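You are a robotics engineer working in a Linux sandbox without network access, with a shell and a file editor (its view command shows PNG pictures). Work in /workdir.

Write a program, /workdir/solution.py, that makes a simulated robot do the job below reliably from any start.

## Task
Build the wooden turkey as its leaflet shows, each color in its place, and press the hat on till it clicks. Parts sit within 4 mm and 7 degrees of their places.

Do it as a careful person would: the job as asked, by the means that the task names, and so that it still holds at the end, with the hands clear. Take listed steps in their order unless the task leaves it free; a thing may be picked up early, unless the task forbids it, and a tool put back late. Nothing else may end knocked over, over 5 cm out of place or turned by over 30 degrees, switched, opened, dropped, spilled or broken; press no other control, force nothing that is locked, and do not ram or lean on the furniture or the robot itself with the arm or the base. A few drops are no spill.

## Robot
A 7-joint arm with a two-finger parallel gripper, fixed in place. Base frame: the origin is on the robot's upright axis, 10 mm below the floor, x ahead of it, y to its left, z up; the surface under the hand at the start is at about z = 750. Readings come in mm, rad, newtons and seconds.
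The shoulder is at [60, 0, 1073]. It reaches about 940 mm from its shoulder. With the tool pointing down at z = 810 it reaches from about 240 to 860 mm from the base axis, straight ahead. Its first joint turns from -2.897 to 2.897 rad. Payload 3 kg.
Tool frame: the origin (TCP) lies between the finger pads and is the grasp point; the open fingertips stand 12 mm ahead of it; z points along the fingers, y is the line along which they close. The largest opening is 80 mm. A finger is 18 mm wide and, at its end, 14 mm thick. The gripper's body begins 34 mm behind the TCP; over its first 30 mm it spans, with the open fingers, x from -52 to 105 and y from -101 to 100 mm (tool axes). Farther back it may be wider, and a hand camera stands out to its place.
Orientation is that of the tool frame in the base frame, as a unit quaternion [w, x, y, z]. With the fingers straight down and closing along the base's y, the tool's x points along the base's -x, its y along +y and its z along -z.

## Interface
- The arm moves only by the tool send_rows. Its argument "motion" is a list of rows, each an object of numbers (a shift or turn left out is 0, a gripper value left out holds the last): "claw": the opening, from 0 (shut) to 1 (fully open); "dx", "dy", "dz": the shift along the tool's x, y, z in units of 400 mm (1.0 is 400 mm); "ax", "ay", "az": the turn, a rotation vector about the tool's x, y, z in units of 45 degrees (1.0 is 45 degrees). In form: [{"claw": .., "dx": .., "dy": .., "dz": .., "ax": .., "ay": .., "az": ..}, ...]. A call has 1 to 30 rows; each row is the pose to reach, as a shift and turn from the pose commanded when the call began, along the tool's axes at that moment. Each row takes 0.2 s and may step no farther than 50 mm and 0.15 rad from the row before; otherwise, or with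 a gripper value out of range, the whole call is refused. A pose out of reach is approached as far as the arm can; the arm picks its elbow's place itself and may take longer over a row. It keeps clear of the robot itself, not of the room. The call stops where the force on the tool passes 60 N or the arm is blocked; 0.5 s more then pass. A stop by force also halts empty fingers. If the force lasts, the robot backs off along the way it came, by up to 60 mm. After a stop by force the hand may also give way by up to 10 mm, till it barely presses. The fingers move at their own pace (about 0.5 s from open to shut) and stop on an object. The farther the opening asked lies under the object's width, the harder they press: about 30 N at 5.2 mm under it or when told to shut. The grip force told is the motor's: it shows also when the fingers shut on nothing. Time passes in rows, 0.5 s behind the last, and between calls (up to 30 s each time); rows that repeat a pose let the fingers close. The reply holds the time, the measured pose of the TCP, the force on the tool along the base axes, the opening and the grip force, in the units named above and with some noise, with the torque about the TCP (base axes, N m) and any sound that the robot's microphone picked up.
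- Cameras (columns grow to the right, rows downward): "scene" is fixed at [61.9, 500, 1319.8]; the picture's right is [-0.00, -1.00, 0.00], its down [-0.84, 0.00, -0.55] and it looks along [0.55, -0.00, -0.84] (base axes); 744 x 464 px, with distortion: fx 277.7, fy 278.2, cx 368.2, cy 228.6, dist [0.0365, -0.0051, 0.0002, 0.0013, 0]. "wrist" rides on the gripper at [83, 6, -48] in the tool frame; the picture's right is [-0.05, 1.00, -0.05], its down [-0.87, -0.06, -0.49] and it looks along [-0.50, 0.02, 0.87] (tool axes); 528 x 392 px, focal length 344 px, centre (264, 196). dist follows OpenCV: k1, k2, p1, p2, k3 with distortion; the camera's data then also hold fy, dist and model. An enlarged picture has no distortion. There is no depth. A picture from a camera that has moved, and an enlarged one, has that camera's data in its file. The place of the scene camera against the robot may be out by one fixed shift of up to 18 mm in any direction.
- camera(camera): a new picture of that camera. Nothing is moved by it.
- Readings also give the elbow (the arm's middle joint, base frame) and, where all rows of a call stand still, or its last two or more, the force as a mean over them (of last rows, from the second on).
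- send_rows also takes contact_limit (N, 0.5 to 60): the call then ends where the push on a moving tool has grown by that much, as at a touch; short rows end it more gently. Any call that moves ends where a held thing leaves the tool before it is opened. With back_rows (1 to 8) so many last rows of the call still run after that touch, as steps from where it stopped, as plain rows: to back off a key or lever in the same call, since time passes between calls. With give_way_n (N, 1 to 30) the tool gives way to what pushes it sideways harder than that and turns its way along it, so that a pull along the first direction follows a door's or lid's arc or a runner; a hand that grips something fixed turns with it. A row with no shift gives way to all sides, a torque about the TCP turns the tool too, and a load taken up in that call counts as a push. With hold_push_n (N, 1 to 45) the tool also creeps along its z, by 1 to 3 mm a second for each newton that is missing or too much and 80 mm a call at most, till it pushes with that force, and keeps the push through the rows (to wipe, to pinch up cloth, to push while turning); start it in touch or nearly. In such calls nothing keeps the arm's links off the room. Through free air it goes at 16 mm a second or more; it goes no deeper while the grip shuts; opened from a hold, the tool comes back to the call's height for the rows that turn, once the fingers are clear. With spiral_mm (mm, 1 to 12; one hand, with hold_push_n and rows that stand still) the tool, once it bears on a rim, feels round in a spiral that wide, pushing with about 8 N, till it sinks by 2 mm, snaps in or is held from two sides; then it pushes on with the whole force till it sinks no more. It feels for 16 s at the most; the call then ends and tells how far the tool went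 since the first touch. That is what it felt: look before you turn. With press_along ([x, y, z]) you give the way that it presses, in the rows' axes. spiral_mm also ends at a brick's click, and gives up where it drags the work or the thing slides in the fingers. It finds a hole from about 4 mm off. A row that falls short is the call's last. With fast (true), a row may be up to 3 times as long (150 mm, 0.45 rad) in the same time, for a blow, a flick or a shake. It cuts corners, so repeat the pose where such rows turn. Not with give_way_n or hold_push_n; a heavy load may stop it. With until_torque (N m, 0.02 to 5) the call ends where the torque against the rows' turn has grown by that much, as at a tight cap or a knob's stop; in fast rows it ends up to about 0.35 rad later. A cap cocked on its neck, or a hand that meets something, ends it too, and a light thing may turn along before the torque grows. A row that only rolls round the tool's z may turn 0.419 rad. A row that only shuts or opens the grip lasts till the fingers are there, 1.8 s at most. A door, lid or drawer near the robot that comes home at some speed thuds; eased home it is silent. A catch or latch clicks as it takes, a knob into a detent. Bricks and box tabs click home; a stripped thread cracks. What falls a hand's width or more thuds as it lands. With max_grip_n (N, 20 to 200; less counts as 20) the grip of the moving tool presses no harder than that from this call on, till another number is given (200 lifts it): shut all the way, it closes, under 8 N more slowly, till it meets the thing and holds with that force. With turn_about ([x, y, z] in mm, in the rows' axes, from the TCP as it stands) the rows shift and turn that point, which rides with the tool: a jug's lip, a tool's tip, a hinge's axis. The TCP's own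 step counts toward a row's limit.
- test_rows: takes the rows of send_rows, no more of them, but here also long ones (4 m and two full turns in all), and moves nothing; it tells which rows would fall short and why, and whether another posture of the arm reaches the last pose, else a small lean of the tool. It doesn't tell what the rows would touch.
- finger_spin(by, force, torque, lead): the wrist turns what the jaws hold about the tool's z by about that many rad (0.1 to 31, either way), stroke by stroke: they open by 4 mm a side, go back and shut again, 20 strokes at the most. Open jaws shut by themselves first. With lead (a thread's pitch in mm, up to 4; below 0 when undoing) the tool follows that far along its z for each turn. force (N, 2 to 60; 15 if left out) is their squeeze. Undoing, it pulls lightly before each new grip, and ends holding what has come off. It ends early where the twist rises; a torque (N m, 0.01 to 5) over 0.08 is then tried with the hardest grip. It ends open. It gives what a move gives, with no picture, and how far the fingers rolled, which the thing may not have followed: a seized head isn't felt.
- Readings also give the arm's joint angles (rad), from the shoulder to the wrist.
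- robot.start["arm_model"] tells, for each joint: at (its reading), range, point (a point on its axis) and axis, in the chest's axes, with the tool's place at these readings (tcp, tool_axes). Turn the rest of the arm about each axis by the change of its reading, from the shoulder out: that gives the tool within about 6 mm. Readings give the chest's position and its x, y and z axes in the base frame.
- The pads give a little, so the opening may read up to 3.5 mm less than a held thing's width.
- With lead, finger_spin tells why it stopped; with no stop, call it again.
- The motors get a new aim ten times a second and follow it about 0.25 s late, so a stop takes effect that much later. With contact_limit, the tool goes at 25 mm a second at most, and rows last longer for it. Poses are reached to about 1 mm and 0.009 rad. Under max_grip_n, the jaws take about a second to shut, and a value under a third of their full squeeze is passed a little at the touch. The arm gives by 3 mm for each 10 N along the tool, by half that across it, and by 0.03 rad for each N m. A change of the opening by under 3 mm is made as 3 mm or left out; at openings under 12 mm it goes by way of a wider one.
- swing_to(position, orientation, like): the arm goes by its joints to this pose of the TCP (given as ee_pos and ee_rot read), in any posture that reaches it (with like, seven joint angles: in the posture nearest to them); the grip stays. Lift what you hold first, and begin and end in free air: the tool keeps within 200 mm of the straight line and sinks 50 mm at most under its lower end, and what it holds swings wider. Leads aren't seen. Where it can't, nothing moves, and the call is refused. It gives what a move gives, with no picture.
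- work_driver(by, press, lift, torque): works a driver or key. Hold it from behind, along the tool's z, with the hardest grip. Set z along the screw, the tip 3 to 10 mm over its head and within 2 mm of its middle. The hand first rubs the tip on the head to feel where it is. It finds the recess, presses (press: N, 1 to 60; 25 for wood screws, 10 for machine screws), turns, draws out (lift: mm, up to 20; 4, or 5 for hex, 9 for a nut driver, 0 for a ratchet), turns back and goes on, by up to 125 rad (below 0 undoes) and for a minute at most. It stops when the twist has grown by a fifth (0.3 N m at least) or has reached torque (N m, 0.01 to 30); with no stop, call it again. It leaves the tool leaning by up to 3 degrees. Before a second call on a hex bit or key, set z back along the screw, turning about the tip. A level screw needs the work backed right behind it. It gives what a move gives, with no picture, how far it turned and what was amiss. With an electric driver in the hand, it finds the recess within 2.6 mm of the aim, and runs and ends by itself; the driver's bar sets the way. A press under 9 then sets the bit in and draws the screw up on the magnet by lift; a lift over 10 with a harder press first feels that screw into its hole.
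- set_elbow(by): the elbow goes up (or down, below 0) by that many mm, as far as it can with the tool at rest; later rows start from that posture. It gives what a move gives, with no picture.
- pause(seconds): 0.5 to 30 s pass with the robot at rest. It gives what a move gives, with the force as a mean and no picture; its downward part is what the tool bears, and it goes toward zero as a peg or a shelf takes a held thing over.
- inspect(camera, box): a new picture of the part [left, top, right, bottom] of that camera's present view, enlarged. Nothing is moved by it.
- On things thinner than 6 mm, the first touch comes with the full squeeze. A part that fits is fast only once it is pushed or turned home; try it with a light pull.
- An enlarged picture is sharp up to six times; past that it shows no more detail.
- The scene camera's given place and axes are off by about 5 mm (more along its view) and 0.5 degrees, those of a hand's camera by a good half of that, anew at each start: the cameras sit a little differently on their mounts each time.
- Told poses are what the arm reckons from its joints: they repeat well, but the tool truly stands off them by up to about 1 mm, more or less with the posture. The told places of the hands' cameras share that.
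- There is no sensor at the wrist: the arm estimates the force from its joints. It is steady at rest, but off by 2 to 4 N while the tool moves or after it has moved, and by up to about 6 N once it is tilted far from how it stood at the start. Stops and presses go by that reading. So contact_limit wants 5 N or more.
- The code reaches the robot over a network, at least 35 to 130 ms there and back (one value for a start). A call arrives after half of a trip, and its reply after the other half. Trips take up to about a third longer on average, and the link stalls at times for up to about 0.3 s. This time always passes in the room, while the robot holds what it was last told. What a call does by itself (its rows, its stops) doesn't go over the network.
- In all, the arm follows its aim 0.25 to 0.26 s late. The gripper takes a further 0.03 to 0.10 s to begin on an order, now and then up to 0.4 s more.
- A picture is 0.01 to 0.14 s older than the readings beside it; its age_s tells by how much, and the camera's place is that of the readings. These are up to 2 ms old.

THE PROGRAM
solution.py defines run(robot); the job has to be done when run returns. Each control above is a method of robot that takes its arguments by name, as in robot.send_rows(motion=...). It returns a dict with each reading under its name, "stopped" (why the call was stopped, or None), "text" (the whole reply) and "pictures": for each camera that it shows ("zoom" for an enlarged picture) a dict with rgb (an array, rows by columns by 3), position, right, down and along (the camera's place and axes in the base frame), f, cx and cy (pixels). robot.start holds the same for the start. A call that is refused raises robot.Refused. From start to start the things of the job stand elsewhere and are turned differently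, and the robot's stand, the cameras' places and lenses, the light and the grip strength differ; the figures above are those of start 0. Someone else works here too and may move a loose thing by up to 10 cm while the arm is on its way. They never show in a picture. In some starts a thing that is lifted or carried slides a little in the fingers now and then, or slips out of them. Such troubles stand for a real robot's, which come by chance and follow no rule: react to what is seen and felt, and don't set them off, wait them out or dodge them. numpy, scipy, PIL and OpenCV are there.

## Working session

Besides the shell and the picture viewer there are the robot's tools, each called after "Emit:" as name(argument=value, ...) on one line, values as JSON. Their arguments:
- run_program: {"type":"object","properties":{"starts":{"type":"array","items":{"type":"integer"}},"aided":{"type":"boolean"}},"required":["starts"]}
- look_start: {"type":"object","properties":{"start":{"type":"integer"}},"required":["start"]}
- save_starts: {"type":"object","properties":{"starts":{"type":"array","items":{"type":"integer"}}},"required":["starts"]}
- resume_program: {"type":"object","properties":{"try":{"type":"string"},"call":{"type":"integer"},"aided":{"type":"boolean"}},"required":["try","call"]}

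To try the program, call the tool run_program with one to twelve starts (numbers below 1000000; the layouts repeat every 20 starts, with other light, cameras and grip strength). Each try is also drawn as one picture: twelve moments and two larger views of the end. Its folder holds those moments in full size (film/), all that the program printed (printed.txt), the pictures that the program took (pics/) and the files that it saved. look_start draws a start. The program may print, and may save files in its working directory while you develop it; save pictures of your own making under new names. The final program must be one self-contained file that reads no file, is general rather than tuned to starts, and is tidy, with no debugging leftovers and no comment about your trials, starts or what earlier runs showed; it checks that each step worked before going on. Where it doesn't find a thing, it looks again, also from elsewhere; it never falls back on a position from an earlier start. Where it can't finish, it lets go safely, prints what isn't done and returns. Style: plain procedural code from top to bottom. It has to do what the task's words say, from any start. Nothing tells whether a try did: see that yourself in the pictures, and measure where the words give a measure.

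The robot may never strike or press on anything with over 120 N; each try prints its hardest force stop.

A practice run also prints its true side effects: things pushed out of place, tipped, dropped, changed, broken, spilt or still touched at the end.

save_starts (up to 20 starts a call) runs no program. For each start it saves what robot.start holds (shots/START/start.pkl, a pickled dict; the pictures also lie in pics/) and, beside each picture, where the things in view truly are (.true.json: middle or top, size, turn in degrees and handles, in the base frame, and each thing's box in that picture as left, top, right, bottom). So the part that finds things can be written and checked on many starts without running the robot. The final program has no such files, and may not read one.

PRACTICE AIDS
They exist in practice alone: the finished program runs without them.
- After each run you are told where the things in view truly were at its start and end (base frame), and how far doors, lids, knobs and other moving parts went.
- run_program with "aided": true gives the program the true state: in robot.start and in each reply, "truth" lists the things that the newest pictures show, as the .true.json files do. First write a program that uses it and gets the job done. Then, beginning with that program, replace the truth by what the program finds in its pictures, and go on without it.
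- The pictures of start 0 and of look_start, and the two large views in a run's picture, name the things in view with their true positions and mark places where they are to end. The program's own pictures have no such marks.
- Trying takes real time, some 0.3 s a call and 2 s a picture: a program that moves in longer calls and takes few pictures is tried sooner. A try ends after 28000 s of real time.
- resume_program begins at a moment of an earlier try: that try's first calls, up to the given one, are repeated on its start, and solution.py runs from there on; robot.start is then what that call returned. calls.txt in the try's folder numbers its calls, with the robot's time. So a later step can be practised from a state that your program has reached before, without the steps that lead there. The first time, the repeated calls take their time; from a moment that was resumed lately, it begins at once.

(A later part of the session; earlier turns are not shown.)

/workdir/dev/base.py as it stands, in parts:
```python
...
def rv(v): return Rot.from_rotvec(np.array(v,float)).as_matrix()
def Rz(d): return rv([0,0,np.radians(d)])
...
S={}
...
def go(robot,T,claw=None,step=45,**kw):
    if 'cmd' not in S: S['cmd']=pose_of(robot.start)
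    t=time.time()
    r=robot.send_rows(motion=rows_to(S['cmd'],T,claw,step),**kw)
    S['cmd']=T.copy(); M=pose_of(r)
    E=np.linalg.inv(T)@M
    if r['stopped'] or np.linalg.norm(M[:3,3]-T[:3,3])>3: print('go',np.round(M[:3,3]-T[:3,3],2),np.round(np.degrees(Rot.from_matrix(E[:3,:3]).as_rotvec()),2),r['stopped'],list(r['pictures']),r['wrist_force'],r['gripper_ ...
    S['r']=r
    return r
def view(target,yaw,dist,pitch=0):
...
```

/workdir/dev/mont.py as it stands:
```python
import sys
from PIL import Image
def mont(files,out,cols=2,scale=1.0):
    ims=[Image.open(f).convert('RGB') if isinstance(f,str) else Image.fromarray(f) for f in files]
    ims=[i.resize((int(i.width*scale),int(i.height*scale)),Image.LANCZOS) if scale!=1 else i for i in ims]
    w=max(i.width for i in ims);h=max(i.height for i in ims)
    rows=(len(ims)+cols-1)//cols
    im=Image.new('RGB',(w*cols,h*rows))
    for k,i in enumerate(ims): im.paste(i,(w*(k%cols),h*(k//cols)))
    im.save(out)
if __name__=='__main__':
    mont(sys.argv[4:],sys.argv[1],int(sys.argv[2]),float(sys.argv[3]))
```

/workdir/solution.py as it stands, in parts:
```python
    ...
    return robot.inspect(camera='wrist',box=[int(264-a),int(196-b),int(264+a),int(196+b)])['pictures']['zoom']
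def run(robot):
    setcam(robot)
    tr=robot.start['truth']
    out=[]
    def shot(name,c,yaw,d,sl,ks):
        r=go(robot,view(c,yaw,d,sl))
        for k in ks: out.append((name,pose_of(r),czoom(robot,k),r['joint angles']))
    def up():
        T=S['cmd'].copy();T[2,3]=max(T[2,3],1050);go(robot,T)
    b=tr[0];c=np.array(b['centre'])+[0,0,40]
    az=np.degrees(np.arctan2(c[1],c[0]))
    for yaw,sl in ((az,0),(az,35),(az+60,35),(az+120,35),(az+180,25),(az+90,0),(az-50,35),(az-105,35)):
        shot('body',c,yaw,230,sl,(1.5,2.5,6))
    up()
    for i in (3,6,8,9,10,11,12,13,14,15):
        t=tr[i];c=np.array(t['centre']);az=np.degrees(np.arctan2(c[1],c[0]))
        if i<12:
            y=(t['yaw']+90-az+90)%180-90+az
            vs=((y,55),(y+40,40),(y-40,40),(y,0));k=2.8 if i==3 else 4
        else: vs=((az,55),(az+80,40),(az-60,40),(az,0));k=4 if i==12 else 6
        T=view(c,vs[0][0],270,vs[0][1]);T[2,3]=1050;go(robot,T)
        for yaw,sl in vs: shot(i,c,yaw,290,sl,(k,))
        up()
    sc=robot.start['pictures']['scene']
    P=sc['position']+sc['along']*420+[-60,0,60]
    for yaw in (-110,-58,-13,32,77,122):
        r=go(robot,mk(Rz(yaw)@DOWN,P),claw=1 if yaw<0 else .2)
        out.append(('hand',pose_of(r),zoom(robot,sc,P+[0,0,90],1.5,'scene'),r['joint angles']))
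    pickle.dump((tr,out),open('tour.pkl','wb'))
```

Emit:
run_program(starts=[9], aided=true)

```text
start 9: the program ran to its end; ended at 167 s after 145 calls; force stops 2, the hardest at 88 N; side effects: none; picture: runs/006_start9/film.png
truly, at the start (base frame, mm): turkey body middle [439.0, -167.0, 788.0], turned 15.0 degrees; large orange feather middle [502.0, 80.0, 808.0], turned -83.0 degrees; large orange feather middle [599.0, 135.0, 808.0], turned -83.0 degrees; large yellow feather middle [589.0, 219.0, 808.0], turned -83.0 degrees; large red feather middle [492.0, 166.0, 808.0], turned -83.0 degrees; large red feather middle [609.0, 50.0, 808.0], turned -83.0 degrees; small green feather middle [579.0, -458.0, 789.0], turned 71.0 degrees; small cream feather middle [566.0, -348.0, 789.0], turned 66.0 degrees; small cream feather middle [325.0, -534.0, 789.0], turned 85.0 degrees; small green feather middle [541.0, -522.0, 789.0], turned 71.0 degrees; turkey wing middle [380.0, 183.0, 780.0], turned 97.0 degrees; turkey wing middle [484.0, -403.0, 780.0], turned 103.0 degrees; turkey head middle [329.0, -430.0, 758.0], turned 146.0 degrees; white pumpkin middle [507.0, -478.0, 764.0], turned 89.0 degrees; orange pumpkin middle [359.0, 54.0, 764.0], turned -21.0 degrees; turkey hat middle [462.0, -603.0, 751.0], turned 135.0 degrees
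truly, at the end (base frame, mm): turkey body middle [439.0, -167.0, 788.0], turned 15.0 degrees; large orange feather middle [519.0, 117.0, 808.0], turned -83.0 degrees; large orange feather middle [610.0, 171.0, 808.0], turned -83.0 degrees; large yellow feather middle [601.0, 256.0, 808.0], turned -83.0 degrees; large red feather middle [506.0, 202.0, 808.0], turned -83.0 degrees; large red feather middle [620.0, 88.0, 808.0], turned -83.0 degrees; small green feather middle [579.0, -458.0, 789.0], turned 71.0 degrees; small cream feather middle [566.0, -348.0, 789.0], turned 66.0 degrees; small cream feather middle [325.0, -534.0, 789.0], turned 85.0 degrees; small green feather middle [541.0, -522.0, 789.0], turned 71.0 degrees; turkey wing middle [396.0, 220.0, 780.0], turned 97.0 degrees; turkey wing middle [484.0, -403.0, 780.0], turned 103.0 degrees; turkey head middle [329.0, -430.0, 758.0], turned 146.0 degrees; white pumpkin middle [507.0, -478.0, 764.0], turned 89.0 degrees; orange pumpkin middle [375.0, 88.0, 764.0], turned -21.0 degrees; turkey hat middle [462.0, -603.0, 751.0], turned 135.0 degrees
.55
go [ 26.78  84.25 -67.2 ] [  8.66 -10.9   11.85] None [] [-0.5, 2.2, 1.1] 79.9 t 118.1 0.94
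go [ 39.38  58.05 -67.15] [  8.65 -10.87  11.8 ] None [] [2.1, 1.4, 1.3] 79.9 t 119.4 0.63
go [ -3.25  63.04 -36.26] [12.17  2.56 13.55] None [] [1.5, 0.0, -0.6] 79.9 t 122.3 1.4
go [ 35.92  35.53 -57.46] [-6.59 -9.64 14.67] None [] [0.8, 0.9, 0.8] 79.9 t 126.5 1.93
go [ 14.4  100.2  -54.81] [-13.81 -27.26  40.21] None [] [4.2, -0.5, 1.2] 79.9 t 128.3 0.8
go [ 14.4 145.2 -66.1] [-13.89 -27.48  40.2 ] None [] [1.8, 0.1, 1.3] 79.9 t 129.4 0.53
go [ 409.89   -7.97 -257.5 ] [29.08  2.16 47.64] stopped in row 12: the force on the tool passed its limit at 75 N (the readings are from after the stop); the commanded pose is now the measured one [] [1.9, 1.9, 4.4] 79.9 t 132.9 4.97
go [ 428.15   -3.99 -119.85] [26.53  3.68 48.4 ] stopped in row 3: the force on the tool passed its limit at 88 N (the readings are from after the stop); the commanded pose is now the measured one [] [4.1, 2.5, 0.7] 79.9 t 133.9 1.62
go [317.59 -90.3  -95.46] [ 1.53 11.86 53.9 ] None [] [1.6, -0.1, -1.0] 79.9 t 136.7 2.72
go [ 487.06  -98.36 -133.56] [10.51 -9.07 53.77] None [] [1.0, 0.0, 0.5] 79.9 t 140.9 3.2
go [ 380.42 -106.45 -125.41] [-24.08  -7.38  71.31] None [] [1.8, 0.1, 1.9] 79.9 t 143.2 1.26
go [ 385.82  -70.85 -133.9 ] [-24.22  -7.5   71.38] None [] [2.4, -0.6, 2.7] 79.9 t 144.3 0.52
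go [-117.85  359.49  -32.9 ] [ 26.34 -23.76  65.72] None [] [1.8, 1.6, 2.4] 79.9 t 148.0 1.77
go [-105.01  343.72  116.25] [ 26.57 -23.89  65.76] None [] [2.8, 3.0, 0.3] 79.9 t 148.8 0.36
go [-118.8   504.04   85.54] [ 50.26 -22.99 143.43] None [] [3.4, 3.2, -0.8] 79.9 t 149.6 0.37
go [-234.49  264.88  147.94] [-26.18 -28.45  88.22] None [] [1.7, 0.3, 2.4] 79.9 t 152.4 1.18
go [-343.88  432.23  162.49] [-45.86 -39.56  74.67] None [] [3.6, 1.9, 0.3] 79.9 t 154.8 1.1
go [-320.58  489.43  142.4 ] [-45.65 -39.96  74.78] None [] [1.3, 1.3, 0.6] 79.9 t 155.9 0.51
go [-153.63  359.35   84.45] [-26.9  -23.74  76.03] None [] [2.2, 2.0, 1.5] 79.9 t 158.1 0.95
go [-153.23  359.45   84.85] [  2.25 -35.5   75.35] None [] [1.2, 2.6, 2.2] 79.9 t 160.1 0.81
go [-153.33  359.75   84.95] [ 26.87 -23.52  75.45] None [] [2.8, 0.8, 0.7] 79.9 t 161.9 0.74
go [-153.63  359.45   84.45] [35.8   2.17 75.51] None [] [2.5, 2.0, 2.9] 16.2 t 163.7 0.73
go [-153.43  359.85   84.45] [23.57 26.6  75.78] None [] [-0.2, 2.3, 2.2] 16.2 t 165.5 0.77
go [-153.53  359.45   84.55] [-2.3  35.69 75.69] None [] [1.0, 2.7, 2.7] 16.2 t 167.3 0.79
```

```bash
cd /workdir && head -8 runs/006_start9/printed.txt | cut -c1-400; head -5 runs/006_start9/calls.txt | cut -c1-200;  python3 -c "
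import pickle,sys
sys.path.insert(0,'dev')
from mont import mont
tr,o=pickle.load(open('runs/006_start9/tour.pkl','rb'))
mont([x[2]['rgb'] for x in o[2:24:3]]+[o[1][2]['rgb']],'view/a.png',3)
"
```

```text
go [-24.66  25.8   -7.21] [-3.25 -9.91 10.03] None [] [4.0, 1.0, 1.7] 79.9 t 46.4 0.89
go [-34.16  36.1   -7.8 ] [ -3.22 -10.15  10.17] None [] [3.5, -0.2, 3.4] 79.9 t 48.1 0.72
go [-32.22 102.67 -63.7 ] [ 8.62 -8.95  7.61] None [] [0.3, 2.1, 0.6] 79.9 t 51.3 1.31
go [-16.44  89.91 -64.85] [ 8.51 -8.83  7.63] None [] [2.0, 2.1, -0.4] 79.9 t 52.6 0.78
go [-34.15  84.48 -48.06] [10.49 -2.92  9.34] None [] [1.0, 0.5, 0.9] 79.9 t 54.6 0.8
go [-10.93  82.01 -61.66] [ -0.78 -10.64  10.52] None [] [2.6, 1.6, -1.3] 79.9 t 57.2 1.08
go [-30.85  68.53 -37.61] [-1.61 -8.3  11.48] None [] [2.2, 0.0, 2.0] 79.9 t 59.1 0.83
go [-39.25  76.63 -38.9 ] [-1.55 -8.67 11.62] None [] [0.3, 0.4, 2.1] 79.9 t 60.1 0.43
1 1.7 s send_rows
2 1.8 s inspect
3 1.8 s inspect
4 1.9 s inspect
5 3.4 s send_rows
```

View /workdir/view/a.png

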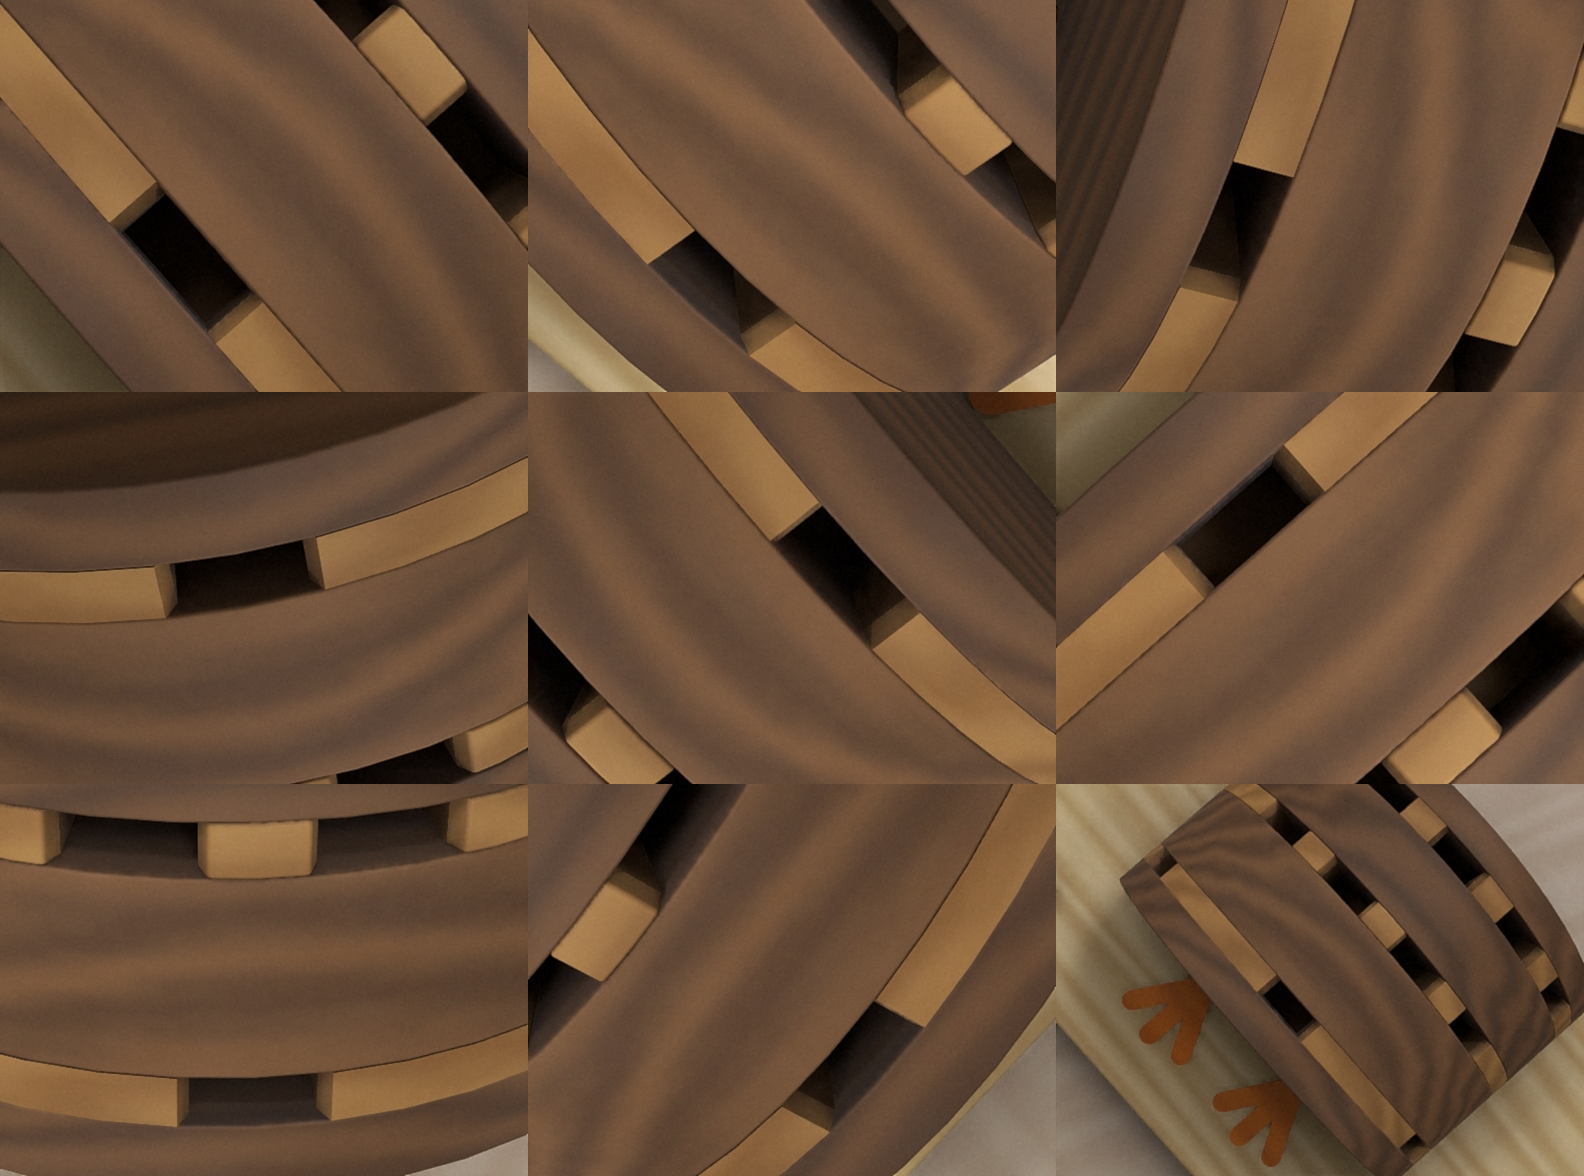

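View /workdir/runs/006_start9/film.png

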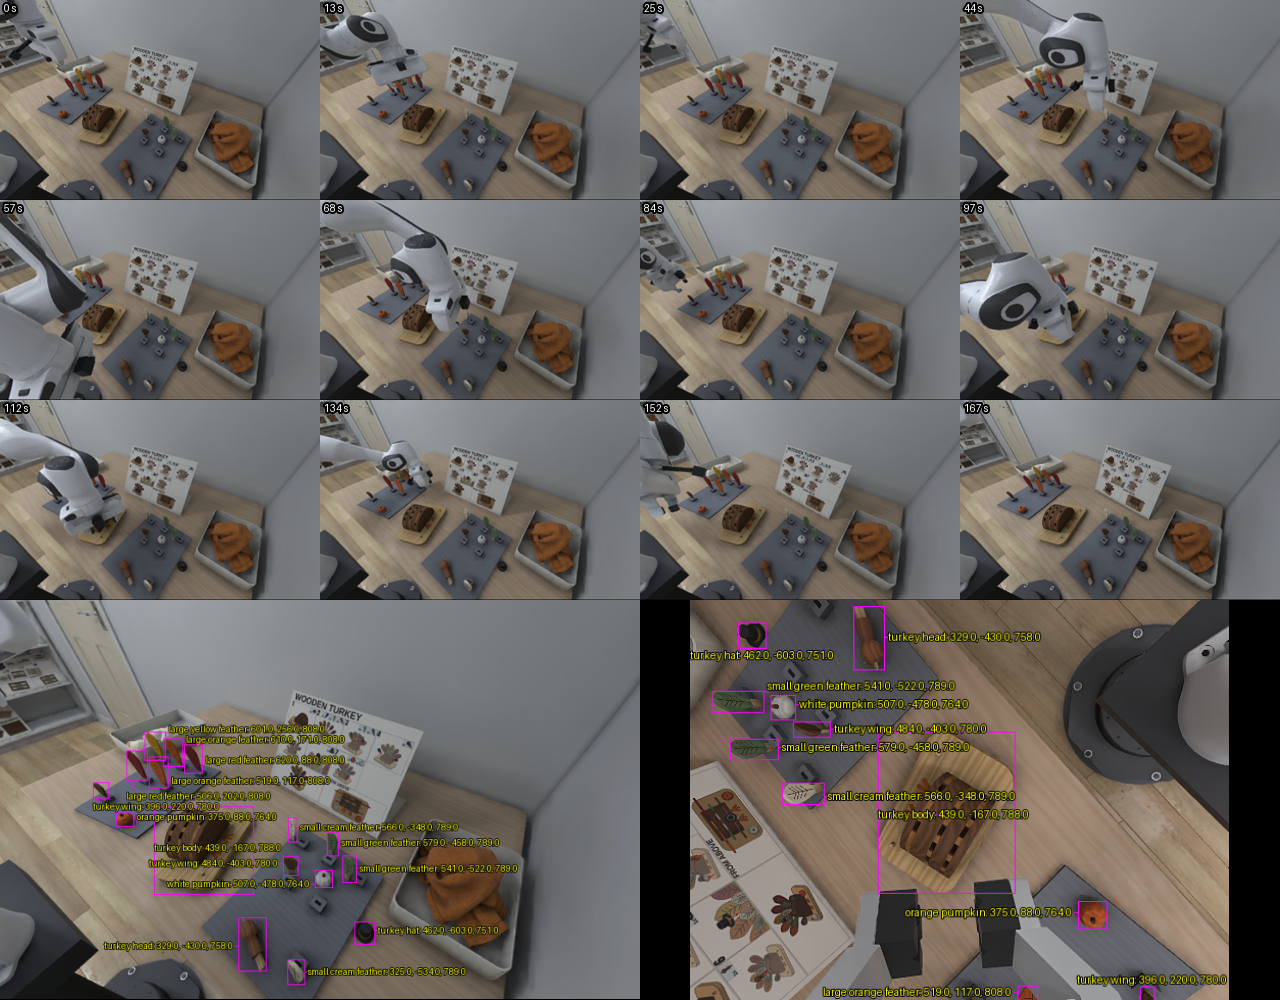

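```bash
cd /workdir && python3 - <<'E'
s=open('dev/base.py').read()
s=s.replace("    S['r']=r\n","    if r['stopped'] or np.linalg.norm(M[:3,3]-T[:3,3])>3 or Rot.from_matrix(E[:3,:3]).magnitude()>.03:\n        S['cmd']=M; print(r['text'][:300].split('time:')[0])\n    S['r']=r\n")
open('dev/base.py','w').write(s)
old=open('solution.py').read()
run=old[old.index('def run(robot)'):]
run=run.replace("(1.5,2.5,6)","(1.5,2.5)").replace("for i in (3,6,8,9,10,11,12,13,14,15)","for i in (4,3,10,14,11,7,13,15,8,12)").replace("P=sc['position']+sc['along']*420+[-60,0,60]","P=np.array([480,-330,1000.])").replace("(-110,-58,-13,32,77,122)","(-130,-85,-40,5,50,95,140)").replace("P+[0,0,90],1.5","P+[0,0,90],2.2")
open('solution.py','w').write(s+run)
E
```

```text
(no output)
```

Emit:
run_program(starts=[9], aided=true)

```text
start 9: the program ran to its end; ended at 160 s after 139 calls; force stops 0; side effects: none; picture: runs/007_start9/film.png
truly, at the start (base frame, mm): turkey body middle [439.0, -167.0, 788.0], turned 15.0 degrees; large orange feather middle [502.0, 80.0, 808.0], turned -83.0 degrees; large orange feather middle [599.0, 135.0, 808.0], turned -83.0 degrees; large yellow feather middle [589.0, 219.0, 808.0], turned -83.0 degrees; large red feather middle [492.0, 166.0, 808.0], turned -83.0 degrees; large red feather middle [609.0, 50.0, 808.0], turned -83.0 degrees; small green feather middle [579.0, -458.0, 789.0], turned 71.0 degrees; small cream feather middle [566.0, -348.0, 789.0], turned 66.0 degrees; small cream feather middle [325.0, -534.0, 789.0], turned 85.0 degrees; small green feather middle [541.0, -522.0, 789.0], turned 71.0 degrees; turkey wing middle [380.0, 183.0, 780.0], turned 97.0 degrees; turkey wing middle [484.0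, -403.0, 780.0], turned 103.0 degrees; turkey head middle [329.0, -430.0, 758.0], turned 146.0 degrees; white pumpkin middle [507.0, -478.0, 764.0], turned 89.0 degrees; orange pumpkin middle [359.0, 54.0, 764.0], turned -21.0 degrees; turkey hat middle [462.0, -603.0, 751.0], turned 135.0 degrees
truly, at the end (base frame, mm): turkey body middle [439.0, -167.0, 788.0], turned 15.0 degrees; large orange feather middle [502.0, 80.0, 808.0], turned -83.0 degrees; large orange feather middle [599.0, 135.0, 808.0], turned -83.0 degrees; large yellow feather middle [589.0, 219.0, 808.0], turned -83.0 degrees; large red feather middle [492.0, 166.0, 808.0], turned -83.0 degrees; large red feather middle [609.0, 50.0, 808.0], turned -83.0 degrees; small green feather middle [579.0, -458.0, 789.0], turned 71.0 degrees; small cream feather middle [566.0, -348.0, 789.0], turned 66.0 degrees; small cream feather middle [325.0, -534.0, 789.0], turned 85.0 degrees; small green feather middle [541.0, -522.0, 789.0], turned 71.0 degrees; turkey wing middle [380.0, 183.0, 780.0], turned 97.0 degrees; turkey wing middle [484.0, -403.0, 780.0], turned 103.0 degrees; turkey head middle [329.0, -430.0, 758.0], turned 146.0 degrees; white pumpkin middle [507.0, -478.0, 764.0], turned 89.0 degrees; orange pumpkin middle [359.0, 54.0, 764.0], turned -21.0 degrees; turkey hat middle [462.0, -603.0, 751.0], turned 135.0 degrees
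go [ 13.79   3.28 106.45] [-0.09  0.32  0.17] None [] [4.2, 0.1, 0.6] 79.9 t 48.3 0.73

go [-41.5   35.77  49.34] [ 4.41 -9.07 25.61] None [] [1.5, 1.3, -0.7] 79.9 t 49.5 0.57

go [29.09 24.23 -0.1 ] [0.12 8.77 0.38] None [] [1.1, -0.1, 0.5] 79.9 t 56.3 0.99

go [ 44.55  27.11 143.15] [0.1  9.   0.38] None [] [1.4, -0.4, 0.0] 79.9 t 57.1 0.39

go [-102.51   93.8   111.64] [ 7.41 -4.97 80.08] None [] [1.4, -0.5, 0.0] 79.9 t 57.9 0.5

go [ -7.94 -28.16  41.54] [ -2.08  -2.22 -22.29] None [] [-0.1, 0.0, -0.4] 79.9 t 59.6 0.83

go [  0.26   1.06 -51.9 ] [ 0.19 -0.29 -0.3 ] None [] [2.6, -0.5, 2.2] 79.9 t 88.3 0.76

go [-0.4  20.2  -2.51] [-2.69 -5.7   8.41] None [] [1.7, -0.7, 3.8] 79.9 t 103.0 1.49

go [ -1.7   1.8 -72. ] [ 0.18 -0.08 -0.27] None [] [3.4, -0.9, 0.6] 79.9 t 104.3 0.64

go [ 6.62 56.63 -9.11] [ -7.68 -15.07  24.04] None [] [1.3, 1.1, 1.8] 79.9 t 117.6 0.93

go [ -1.2   1.  -87.4] [-0.07 -0.25  0.09] None [] [2.4, -1.1, 1.9] 79.9 t 118.7 0.57
```

```bash
cd /workdir && python3 -c "
import pickle,sys
sys.path.insert(0,'dev')
from mont import mont
tr,o=pickle.load(open('runs/007_start9/tour.pkl','rb'))
for i,x in enumerate(o[16:],16):
    if i%4==0 or x[0]=='hand': print(i,x[0],x[1][:3,3],x[3])
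mont([x[2]['rgb'] for x in o[16:36]],'view/a.png',4,.7)
mont([x[2]['rgb'] for x in o[36:56]],'view/b.png',4,.7)
mont([x[2]['rgb'][:,120:620] for x in o[56:]],'view/c.png',4,.8)
"
```

```text
16 4 [353.9 136.2 949.6] [0.995, -0.747, -0.752, 3.032, -1.03, 0.641, 1.035]
20 3 [450.7 189.3 949.4] [1.265, -0.312, -0.897, 2.724, -0.808, 0.435, 0.949]
24 10 [ 255.6  157.  1027.9] [1.761, -1.723, -0.803, 3.032, -1.122, 1.785, 1.494]
28 14 [ 266.2   48.1 1048.6] [1.091, -1.702, -0.658, 3.023, -0.782, 1.702, 0.852]
32 11 [ 351.  -445.9  921.5] [0.649, -1.442, -1.56, 2.232, -1.311, 1.23, -0.524]
36 7 [ 434.1 -301.3  930.7] [0.787, -1.189, -1.531, 2.515, -1.491, 1.03, 0.621]
40 13 [ 397.2 -390.2  904.5] [0.791, -0.813, -1.735, 2.416, -1.363, 0.696, 0.775]
44 15 [ 367.6 -498.3  892.2] [0.99, -0.668, -2.049, 2.206, -1.119, 0.539, 0.634]
48 8 [ 184.1 -533.7  930.1] [0.361, -1.016, -1.695, 2.206, -0.949, 0.923, -0.717]
52 12 [ 234.1 -325.2  899.5] [-0.138, -0.45, -1.251, 2.892, -1.185, 0.302, 0.628]
56 hand [ 480.1 -329.4 1000.3] [1.288, -0.113, -1.937, 2.21, -0.136, 0.894, 1.709]
57 hand [ 480.5 -329.7 1000. ] [1.196, -0.159, -1.84, 2.206, -0.192, 0.901, 0.951]
58 hand [ 480.4 -328.9 1000.4] [1.087, -0.276, -1.709, 2.199, -0.34, 0.932, 0.271]
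59 hand [ 480.3 -329.  1000.3] [1.045, -0.457, -1.63, 2.183, -0.552, 1.005, -0.363]
60 hand [ 480.5 -329.3 1000. ] [1.042, -0.635, -1.581, 2.164, -0.73, 1.098, -1.03]
61 hand [ 480.2 -329.4 1000.2] [1.049, -0.805, -1.532, 2.147, -0.881, 1.206, -1.719]
62 hand [ 480.2 -329.7  999.8] [1.063, -0.953, -1.492, 2.135, -0.998, 1.307, -2.445]
```

View /workdir/view/a.png

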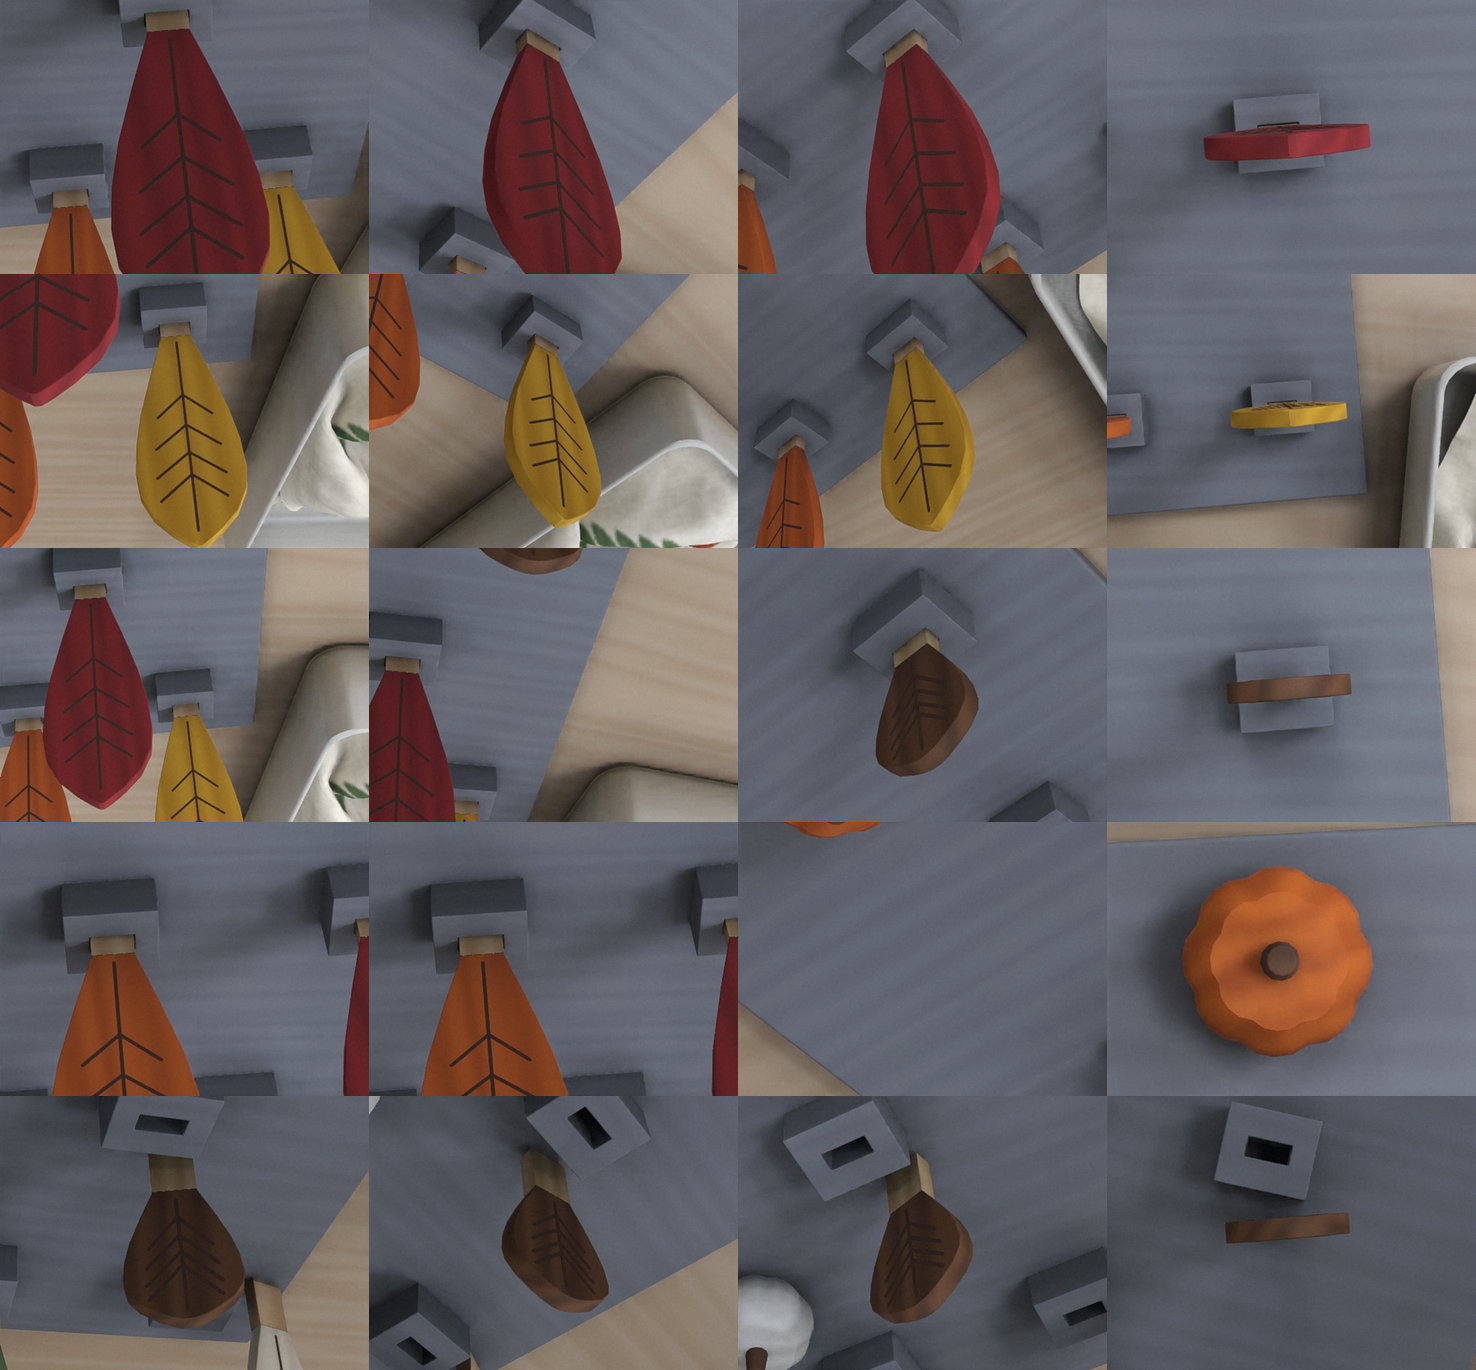

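View /workdir/view/b.png

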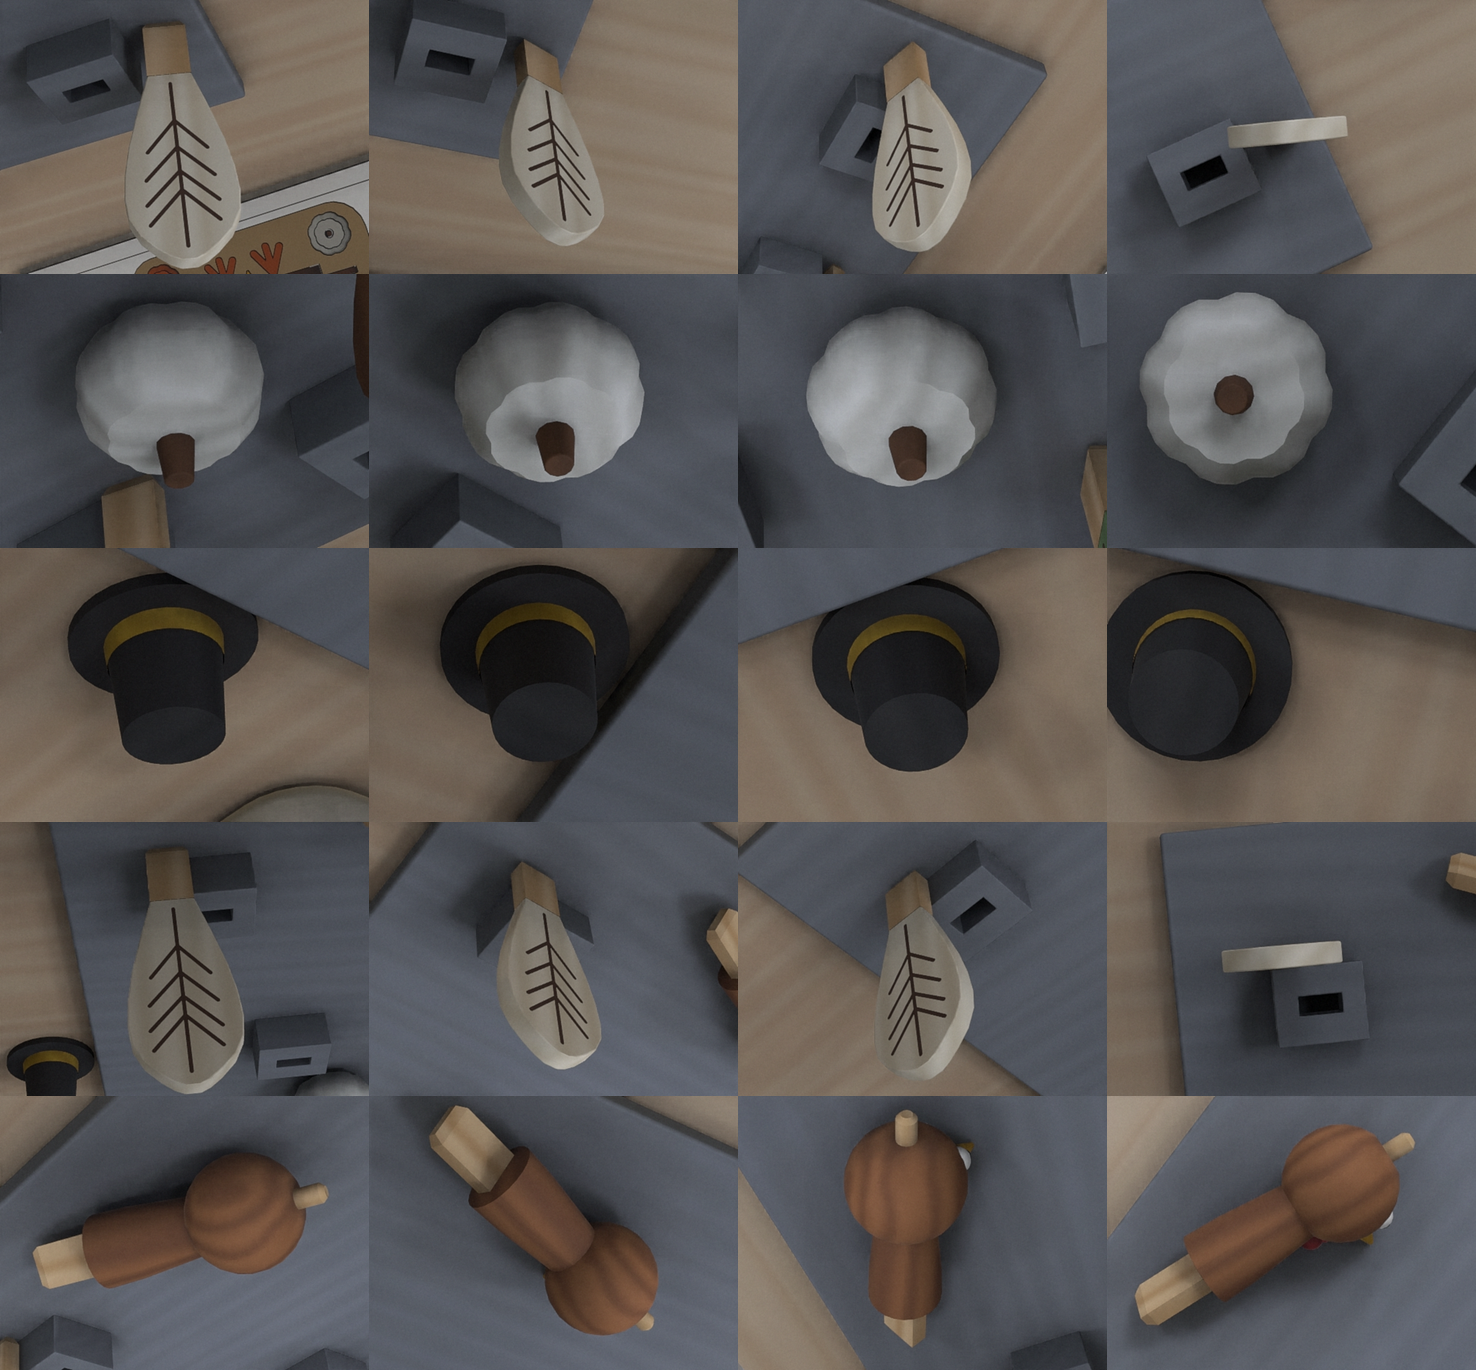

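View /workdir/view/c.png

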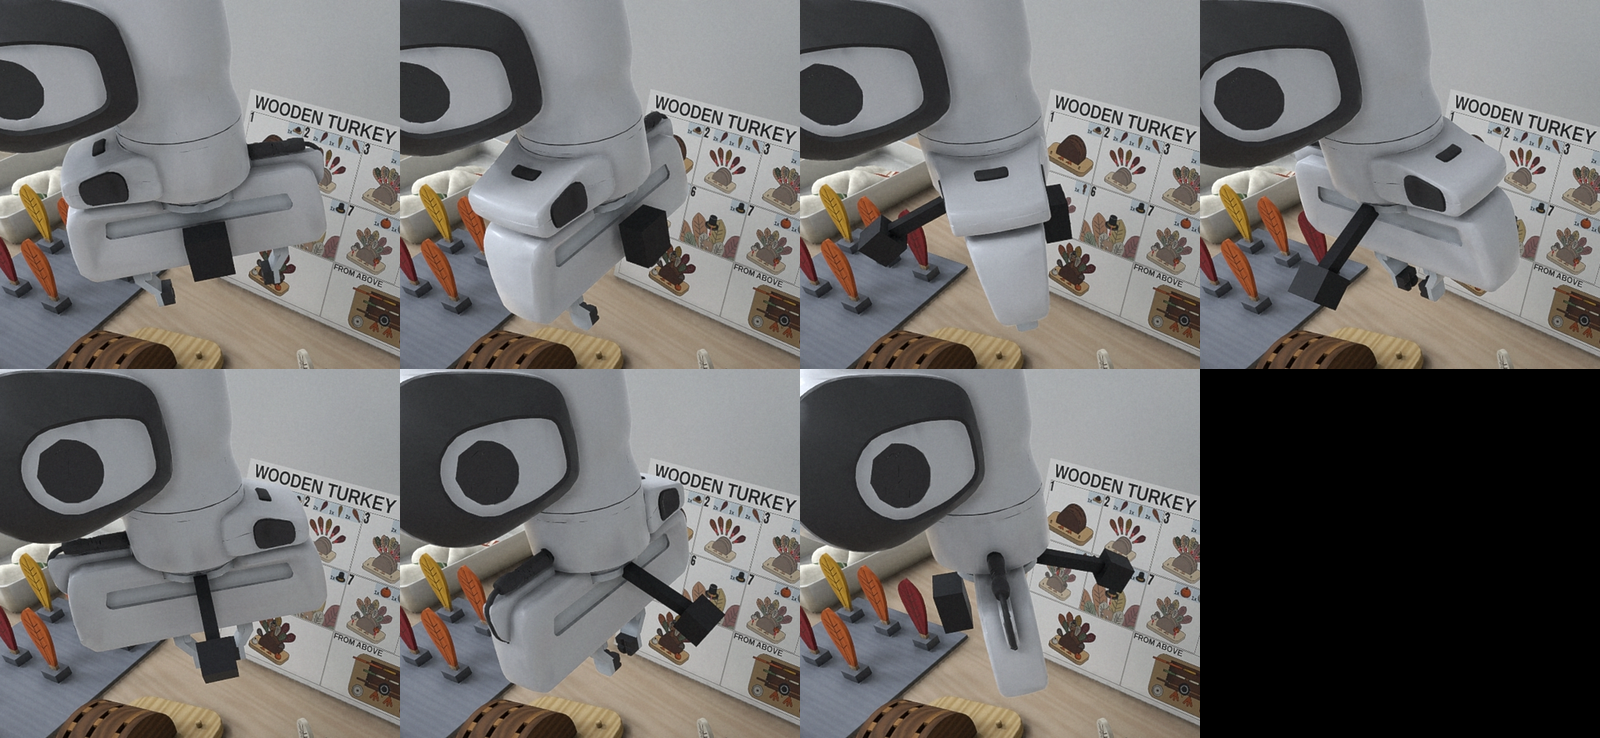

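```bash
cd /workdir
cat > dev/fitbody.py <<'E'
import sys; sys.path.insert(0,'dev')
from base import *
from mont import mont
import cv2
from scipy.optimize import least_squares
def cam(p,h):
    R=np.array([p['right'],p['down'],p['along']]).T
    U,_,V=np.linalg.svd(R);R=U@V
    return R@rv(np.radians(h[3:6])),p['position']+R@h[:3]
def pr(p,h,X):
    R,c=cam(p,h);d=(X-c)@R
    return d[...,:2]/d[...,2:]*p['f']*(1+h[6]/100)+[p['cx']-.5,p['cy']-.5]
names='R y1 y2 y3 w a1 a2 b1 b2 c1 m h d yf yb e'.split()
g0=np.array([60,52,24.5,-8.5,7,27,54,13.5,40.5,62,8,6.5,2,-22,64.5,0.])
def model(g):
    R,y1,y2,y3,w,a1,a2,b1,b2,c1,m,h,d,yf,yb,e=g
    zc=102-R
    P=[];Tn=[];O=[];N=[];K=[]
    def add(p,t,o,n,k): P.append(p);Tn.append(t);O.append(o);N.append(n);K.append(k)
    Y=np.array([0,1.,0])
    for y,angs in ((y1,(-a2,-a1,0,a1,a2)),(y2,(-b2,-b1,b1,b2)),(y3,(-c1,0,c1))):
        A=np.radians(angs)
        ends=np.r_[-1.5,A,1.5]
        for i in range(len(ends)-1):
            n=12 if y==y3 and i in(1,2) else 4
            for t in np.linspace(ends[i]+.17,ends[i+1]-.17,n):
                u=np.array([np.sin(t),0,np.cos(t)]);v=np.array([np.cos(t),0,-np.sin(t)])
                for sg in (-1,1): add(u*R+[0,y+sg*w/2,zc],v,sg*Y,u,0)
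        for t in A:
            u=np.array([np.sin(t),0,np.cos(t)]);v=np.array([np.cos(t),0,-np.sin(t)])
            for sg in(-1,1):
                for dy in(-1.5,0,1.5):
                    add(u*(np.sqrt(R*R-m*m)+e)+v*sg*m+[0,y+dy,zc],Y,-sg*v,u,1)
                    add(u*(np.sqrt(R*R-m*m)+e-d)+v*sg*h+[0,y+dy*.6,zc],Y,-sg*v,u,2)
    for y,sg in((yf,-1),(yb,1)):
        for t in np.linspace(-1.3,1.3,30):
            u=np.array([np.sin(t),0,np.cos(t)]);v=np.array([np.cos(t),0,-np.sin(t)])
            add(u*R+[0,y,zc],v,-sg*Y,u,3)
    return map(np.array,(P,Tn,O,N,K))
def world(b,P): return (P*b[4]/100)@Rz(b[3]).T+b[:3]
def measure(p,h,b,g,L,shift=0):
    P,Tn,O,N,K=model(g);Rb=Rz(b[3])
    X=world(b,P);c=cam(p,h)[1];V=(c-X)@Rb;V/=np.linalg.norm(V,axis=1)[:,None]
    vn=(V*N).sum(1);vo=(V*O).sum(1)
    ok=(vn>.35)&((K!=1)|(vo<-.9*vn))&((K!=2)|((vo>-.45*vn)&(abs(V[:,1])<.8*vn)))&((K!=3)|(vo>.1))
    u=pr(p,h,X);t=pr(p,h,world(b,P+Tn*.1))-u;t/=np.linalg.norm(t,axis=1)[:,None]
    n=np.c_[-t[:,1],t[:,0]];n*=np.sign(((pr(p,h,world(b,P+O*.1))-u)*n).sum(1))[:,None]
    ok&=(u[:,0]>8)&(u[:,0]<520)&(u[:,1]>8)&(u[:,1]<384)
    idx=np.where(ok)[0];u,n,t=u[idx],n[idx],t[idx]
    I=p['rgb'].astype(np.float32)[...,:2].mean(2)
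    def smp(I,q): return cv2.remap(I,q[...,0].astype(np.float32),q[...,1].astype(np.float32),cv2.INTER_LINEAR,borderMode=cv2.BORDER_REPLICATE)
    if shift:
        J=cv2.GaussianBlur(np.log(I+20),(0,0),2)
        ss=np.stack(np.meshgrid(*[np.arange(-shift,shift+1,1.)]*2),-1).reshape(-1,1,2)
        sc=np.clip(smp(J,u-2*n+ss)-smp(J,u+2*n+ss),-.3,.3).sum(1);u=u+ss[sc.argmax()]
    o=np.arange(-L,L+.01,.25);J=cv2.GaussianBlur(I,(0,0),.8)
    q=u[:,None]+n[:,None]*o[None,:,None]
    G=sum(smp(J,q-.7*n[:,None]+k*t[:,None])-smp(J,q+.7*n[:,None]+k*t[:,None]) for k in(-2,-1,0,1,2))/5
    G=cv2.GaussianBlur(G,(9,1),2)
    j=G.argmax(1);k=(j>0)&(j<len(o)-1)&(G.max(1)>3)
    return idx[k],(u+n*o[j][:,None])[k],n[k],K[idx[k]]
def solve(pics,b,g,h,free,L,shift=0):
    M=[measure(p,h,b,g,L,shift) for p in pics]
    x0=np.r_[b,h,g];fr=np.array(free)
    def res(d,split=False):
        x=x0.copy();x[fr]+=d;P=next(model(x[12:]));X=world(x[:5],P)
        r=[((pr(p,x[5:12],X[i])-u)*n).sum(1)*230/p['f'] for p,(i,u,n,k) in zip(pics,M)]
        return r if split else np.concatenate(r+[d*.01])
    s=least_squares(res,np.zeros(len(fr)),loss='cauchy',f_scale=.3 if not shift else 2,max_nfev=15)
    x=x0.copy();x[fr]+=s.x;r=res(s.x,True)
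    return x[:5],x[12:],x[5:12],r,M
if __name__=='__main__':
  np.set_printoptions(precision=2,suppress=True,linewidth=160)
  for st in (9,11):
    if st==9:
        tr,o=pickle.load(open('runs/007_start9/tour.pkl','rb'));pics=[x[2] for x in o[:16]];b=np.array([439,-167,738,15,98.])
    else:
        o=pickle.load(open('runs/005_start11/body.pkl','rb'));pics=[x[2] for x in o];b=np.array([389,383,732,-86,98.])
    g=g0.copy();h=np.zeros(7)
    b,g,h,r,M=solve(pics,b,g,h,[0,1,2,3,5,6,7,8,9,10],5,20);print(b,h)
    for L in (8,6,4,3):
        b,g,h,r,M=solve(pics,b,g,h,[0,1,2,3,5,6,7,8,9,10,12]+list(range(14,28)),L)
    print(b,h,dict(zip(names,np.round(g,2).tolist())));print(np.array([np.median(abs(x)) for x in r]))
    pickle.dump((b,g,h),open(f'dev/cal{st}.pkl','wb'))
    if st==9:
        ims=[]
        for p,(i,u,n,k) in list(zip(pics,M))[1:16:4]:
            im=cv2.resize(p['rgb'],None,fx=1.5,fy=1.5);X=world(b,next(model(g)))
            for q,w in zip(pr(p,h,X[i]),u):
                cv2.circle(im,tuple(np.int32(((q+.5)*1.5-.5)*16)),20,(0,255,0),-1,shift=4)
            ims.append(im)
        mont(ims,'view/a.png',2)
E
python3 dev/fitbody.py
```

```text
[ 438.71 -168.07  737.84   16.12   98.  ] [-1.06 -1.75  0.35 -0.34  0.78 -0.68  0.  ]
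[ 441.7  -177.5   735.73   16.37   98.  ] [-0.2  -0.31 44.14 -0.03  0.57 -0.79  0.  ] {'R': 55.09, 'y1': 52.0, 'y2': 30.35, 'y3': 3.65, 'w': 5.35, 'a1': 24.03, 'a2': 48.21, 'b1': 12.02, 'b2': 36.01, 'c1': 61.55, 'm': 7.11, 'h': 5.91, 'd': 1.94, 'yf': -7.37, 'yb': 61.76, 'e': -0.23}
[0.26 0.3  0.12 0.08 0.11 0.13 0.11 0.14 0.11 0.13 0.11 0.12 0.21 0.13 0.13 0.14]
[388.53 382.98 732.2  -85.63  98.  ] [-1.81 -3.78  1.38 -0.54  0.06 -0.03  0.  ]
[387.65 382.92 731.29 -85.58  98.  ] [-1.65 -2.94  4.14 -0.33  0.05 -0.11  0.  ] {'R': 67.01, 'y1': 52.0, 'y2': 25.21, 'y3': -7.31, 'w': 6.62, 'a1': 24.0, 'a2': 48.23, 'b1': 12.04, 'b2': 36.05, 'c1': 58.27, 'm': 8.62, 'h': 7.24, 'd': 2.32, 'yf': -20.94, 'yb': 64.15, 'e': 0.01}
[0.09 0.09 0.09 0.09 0.08 0.09 0.1  0.09 0.09 0.1 ]
```

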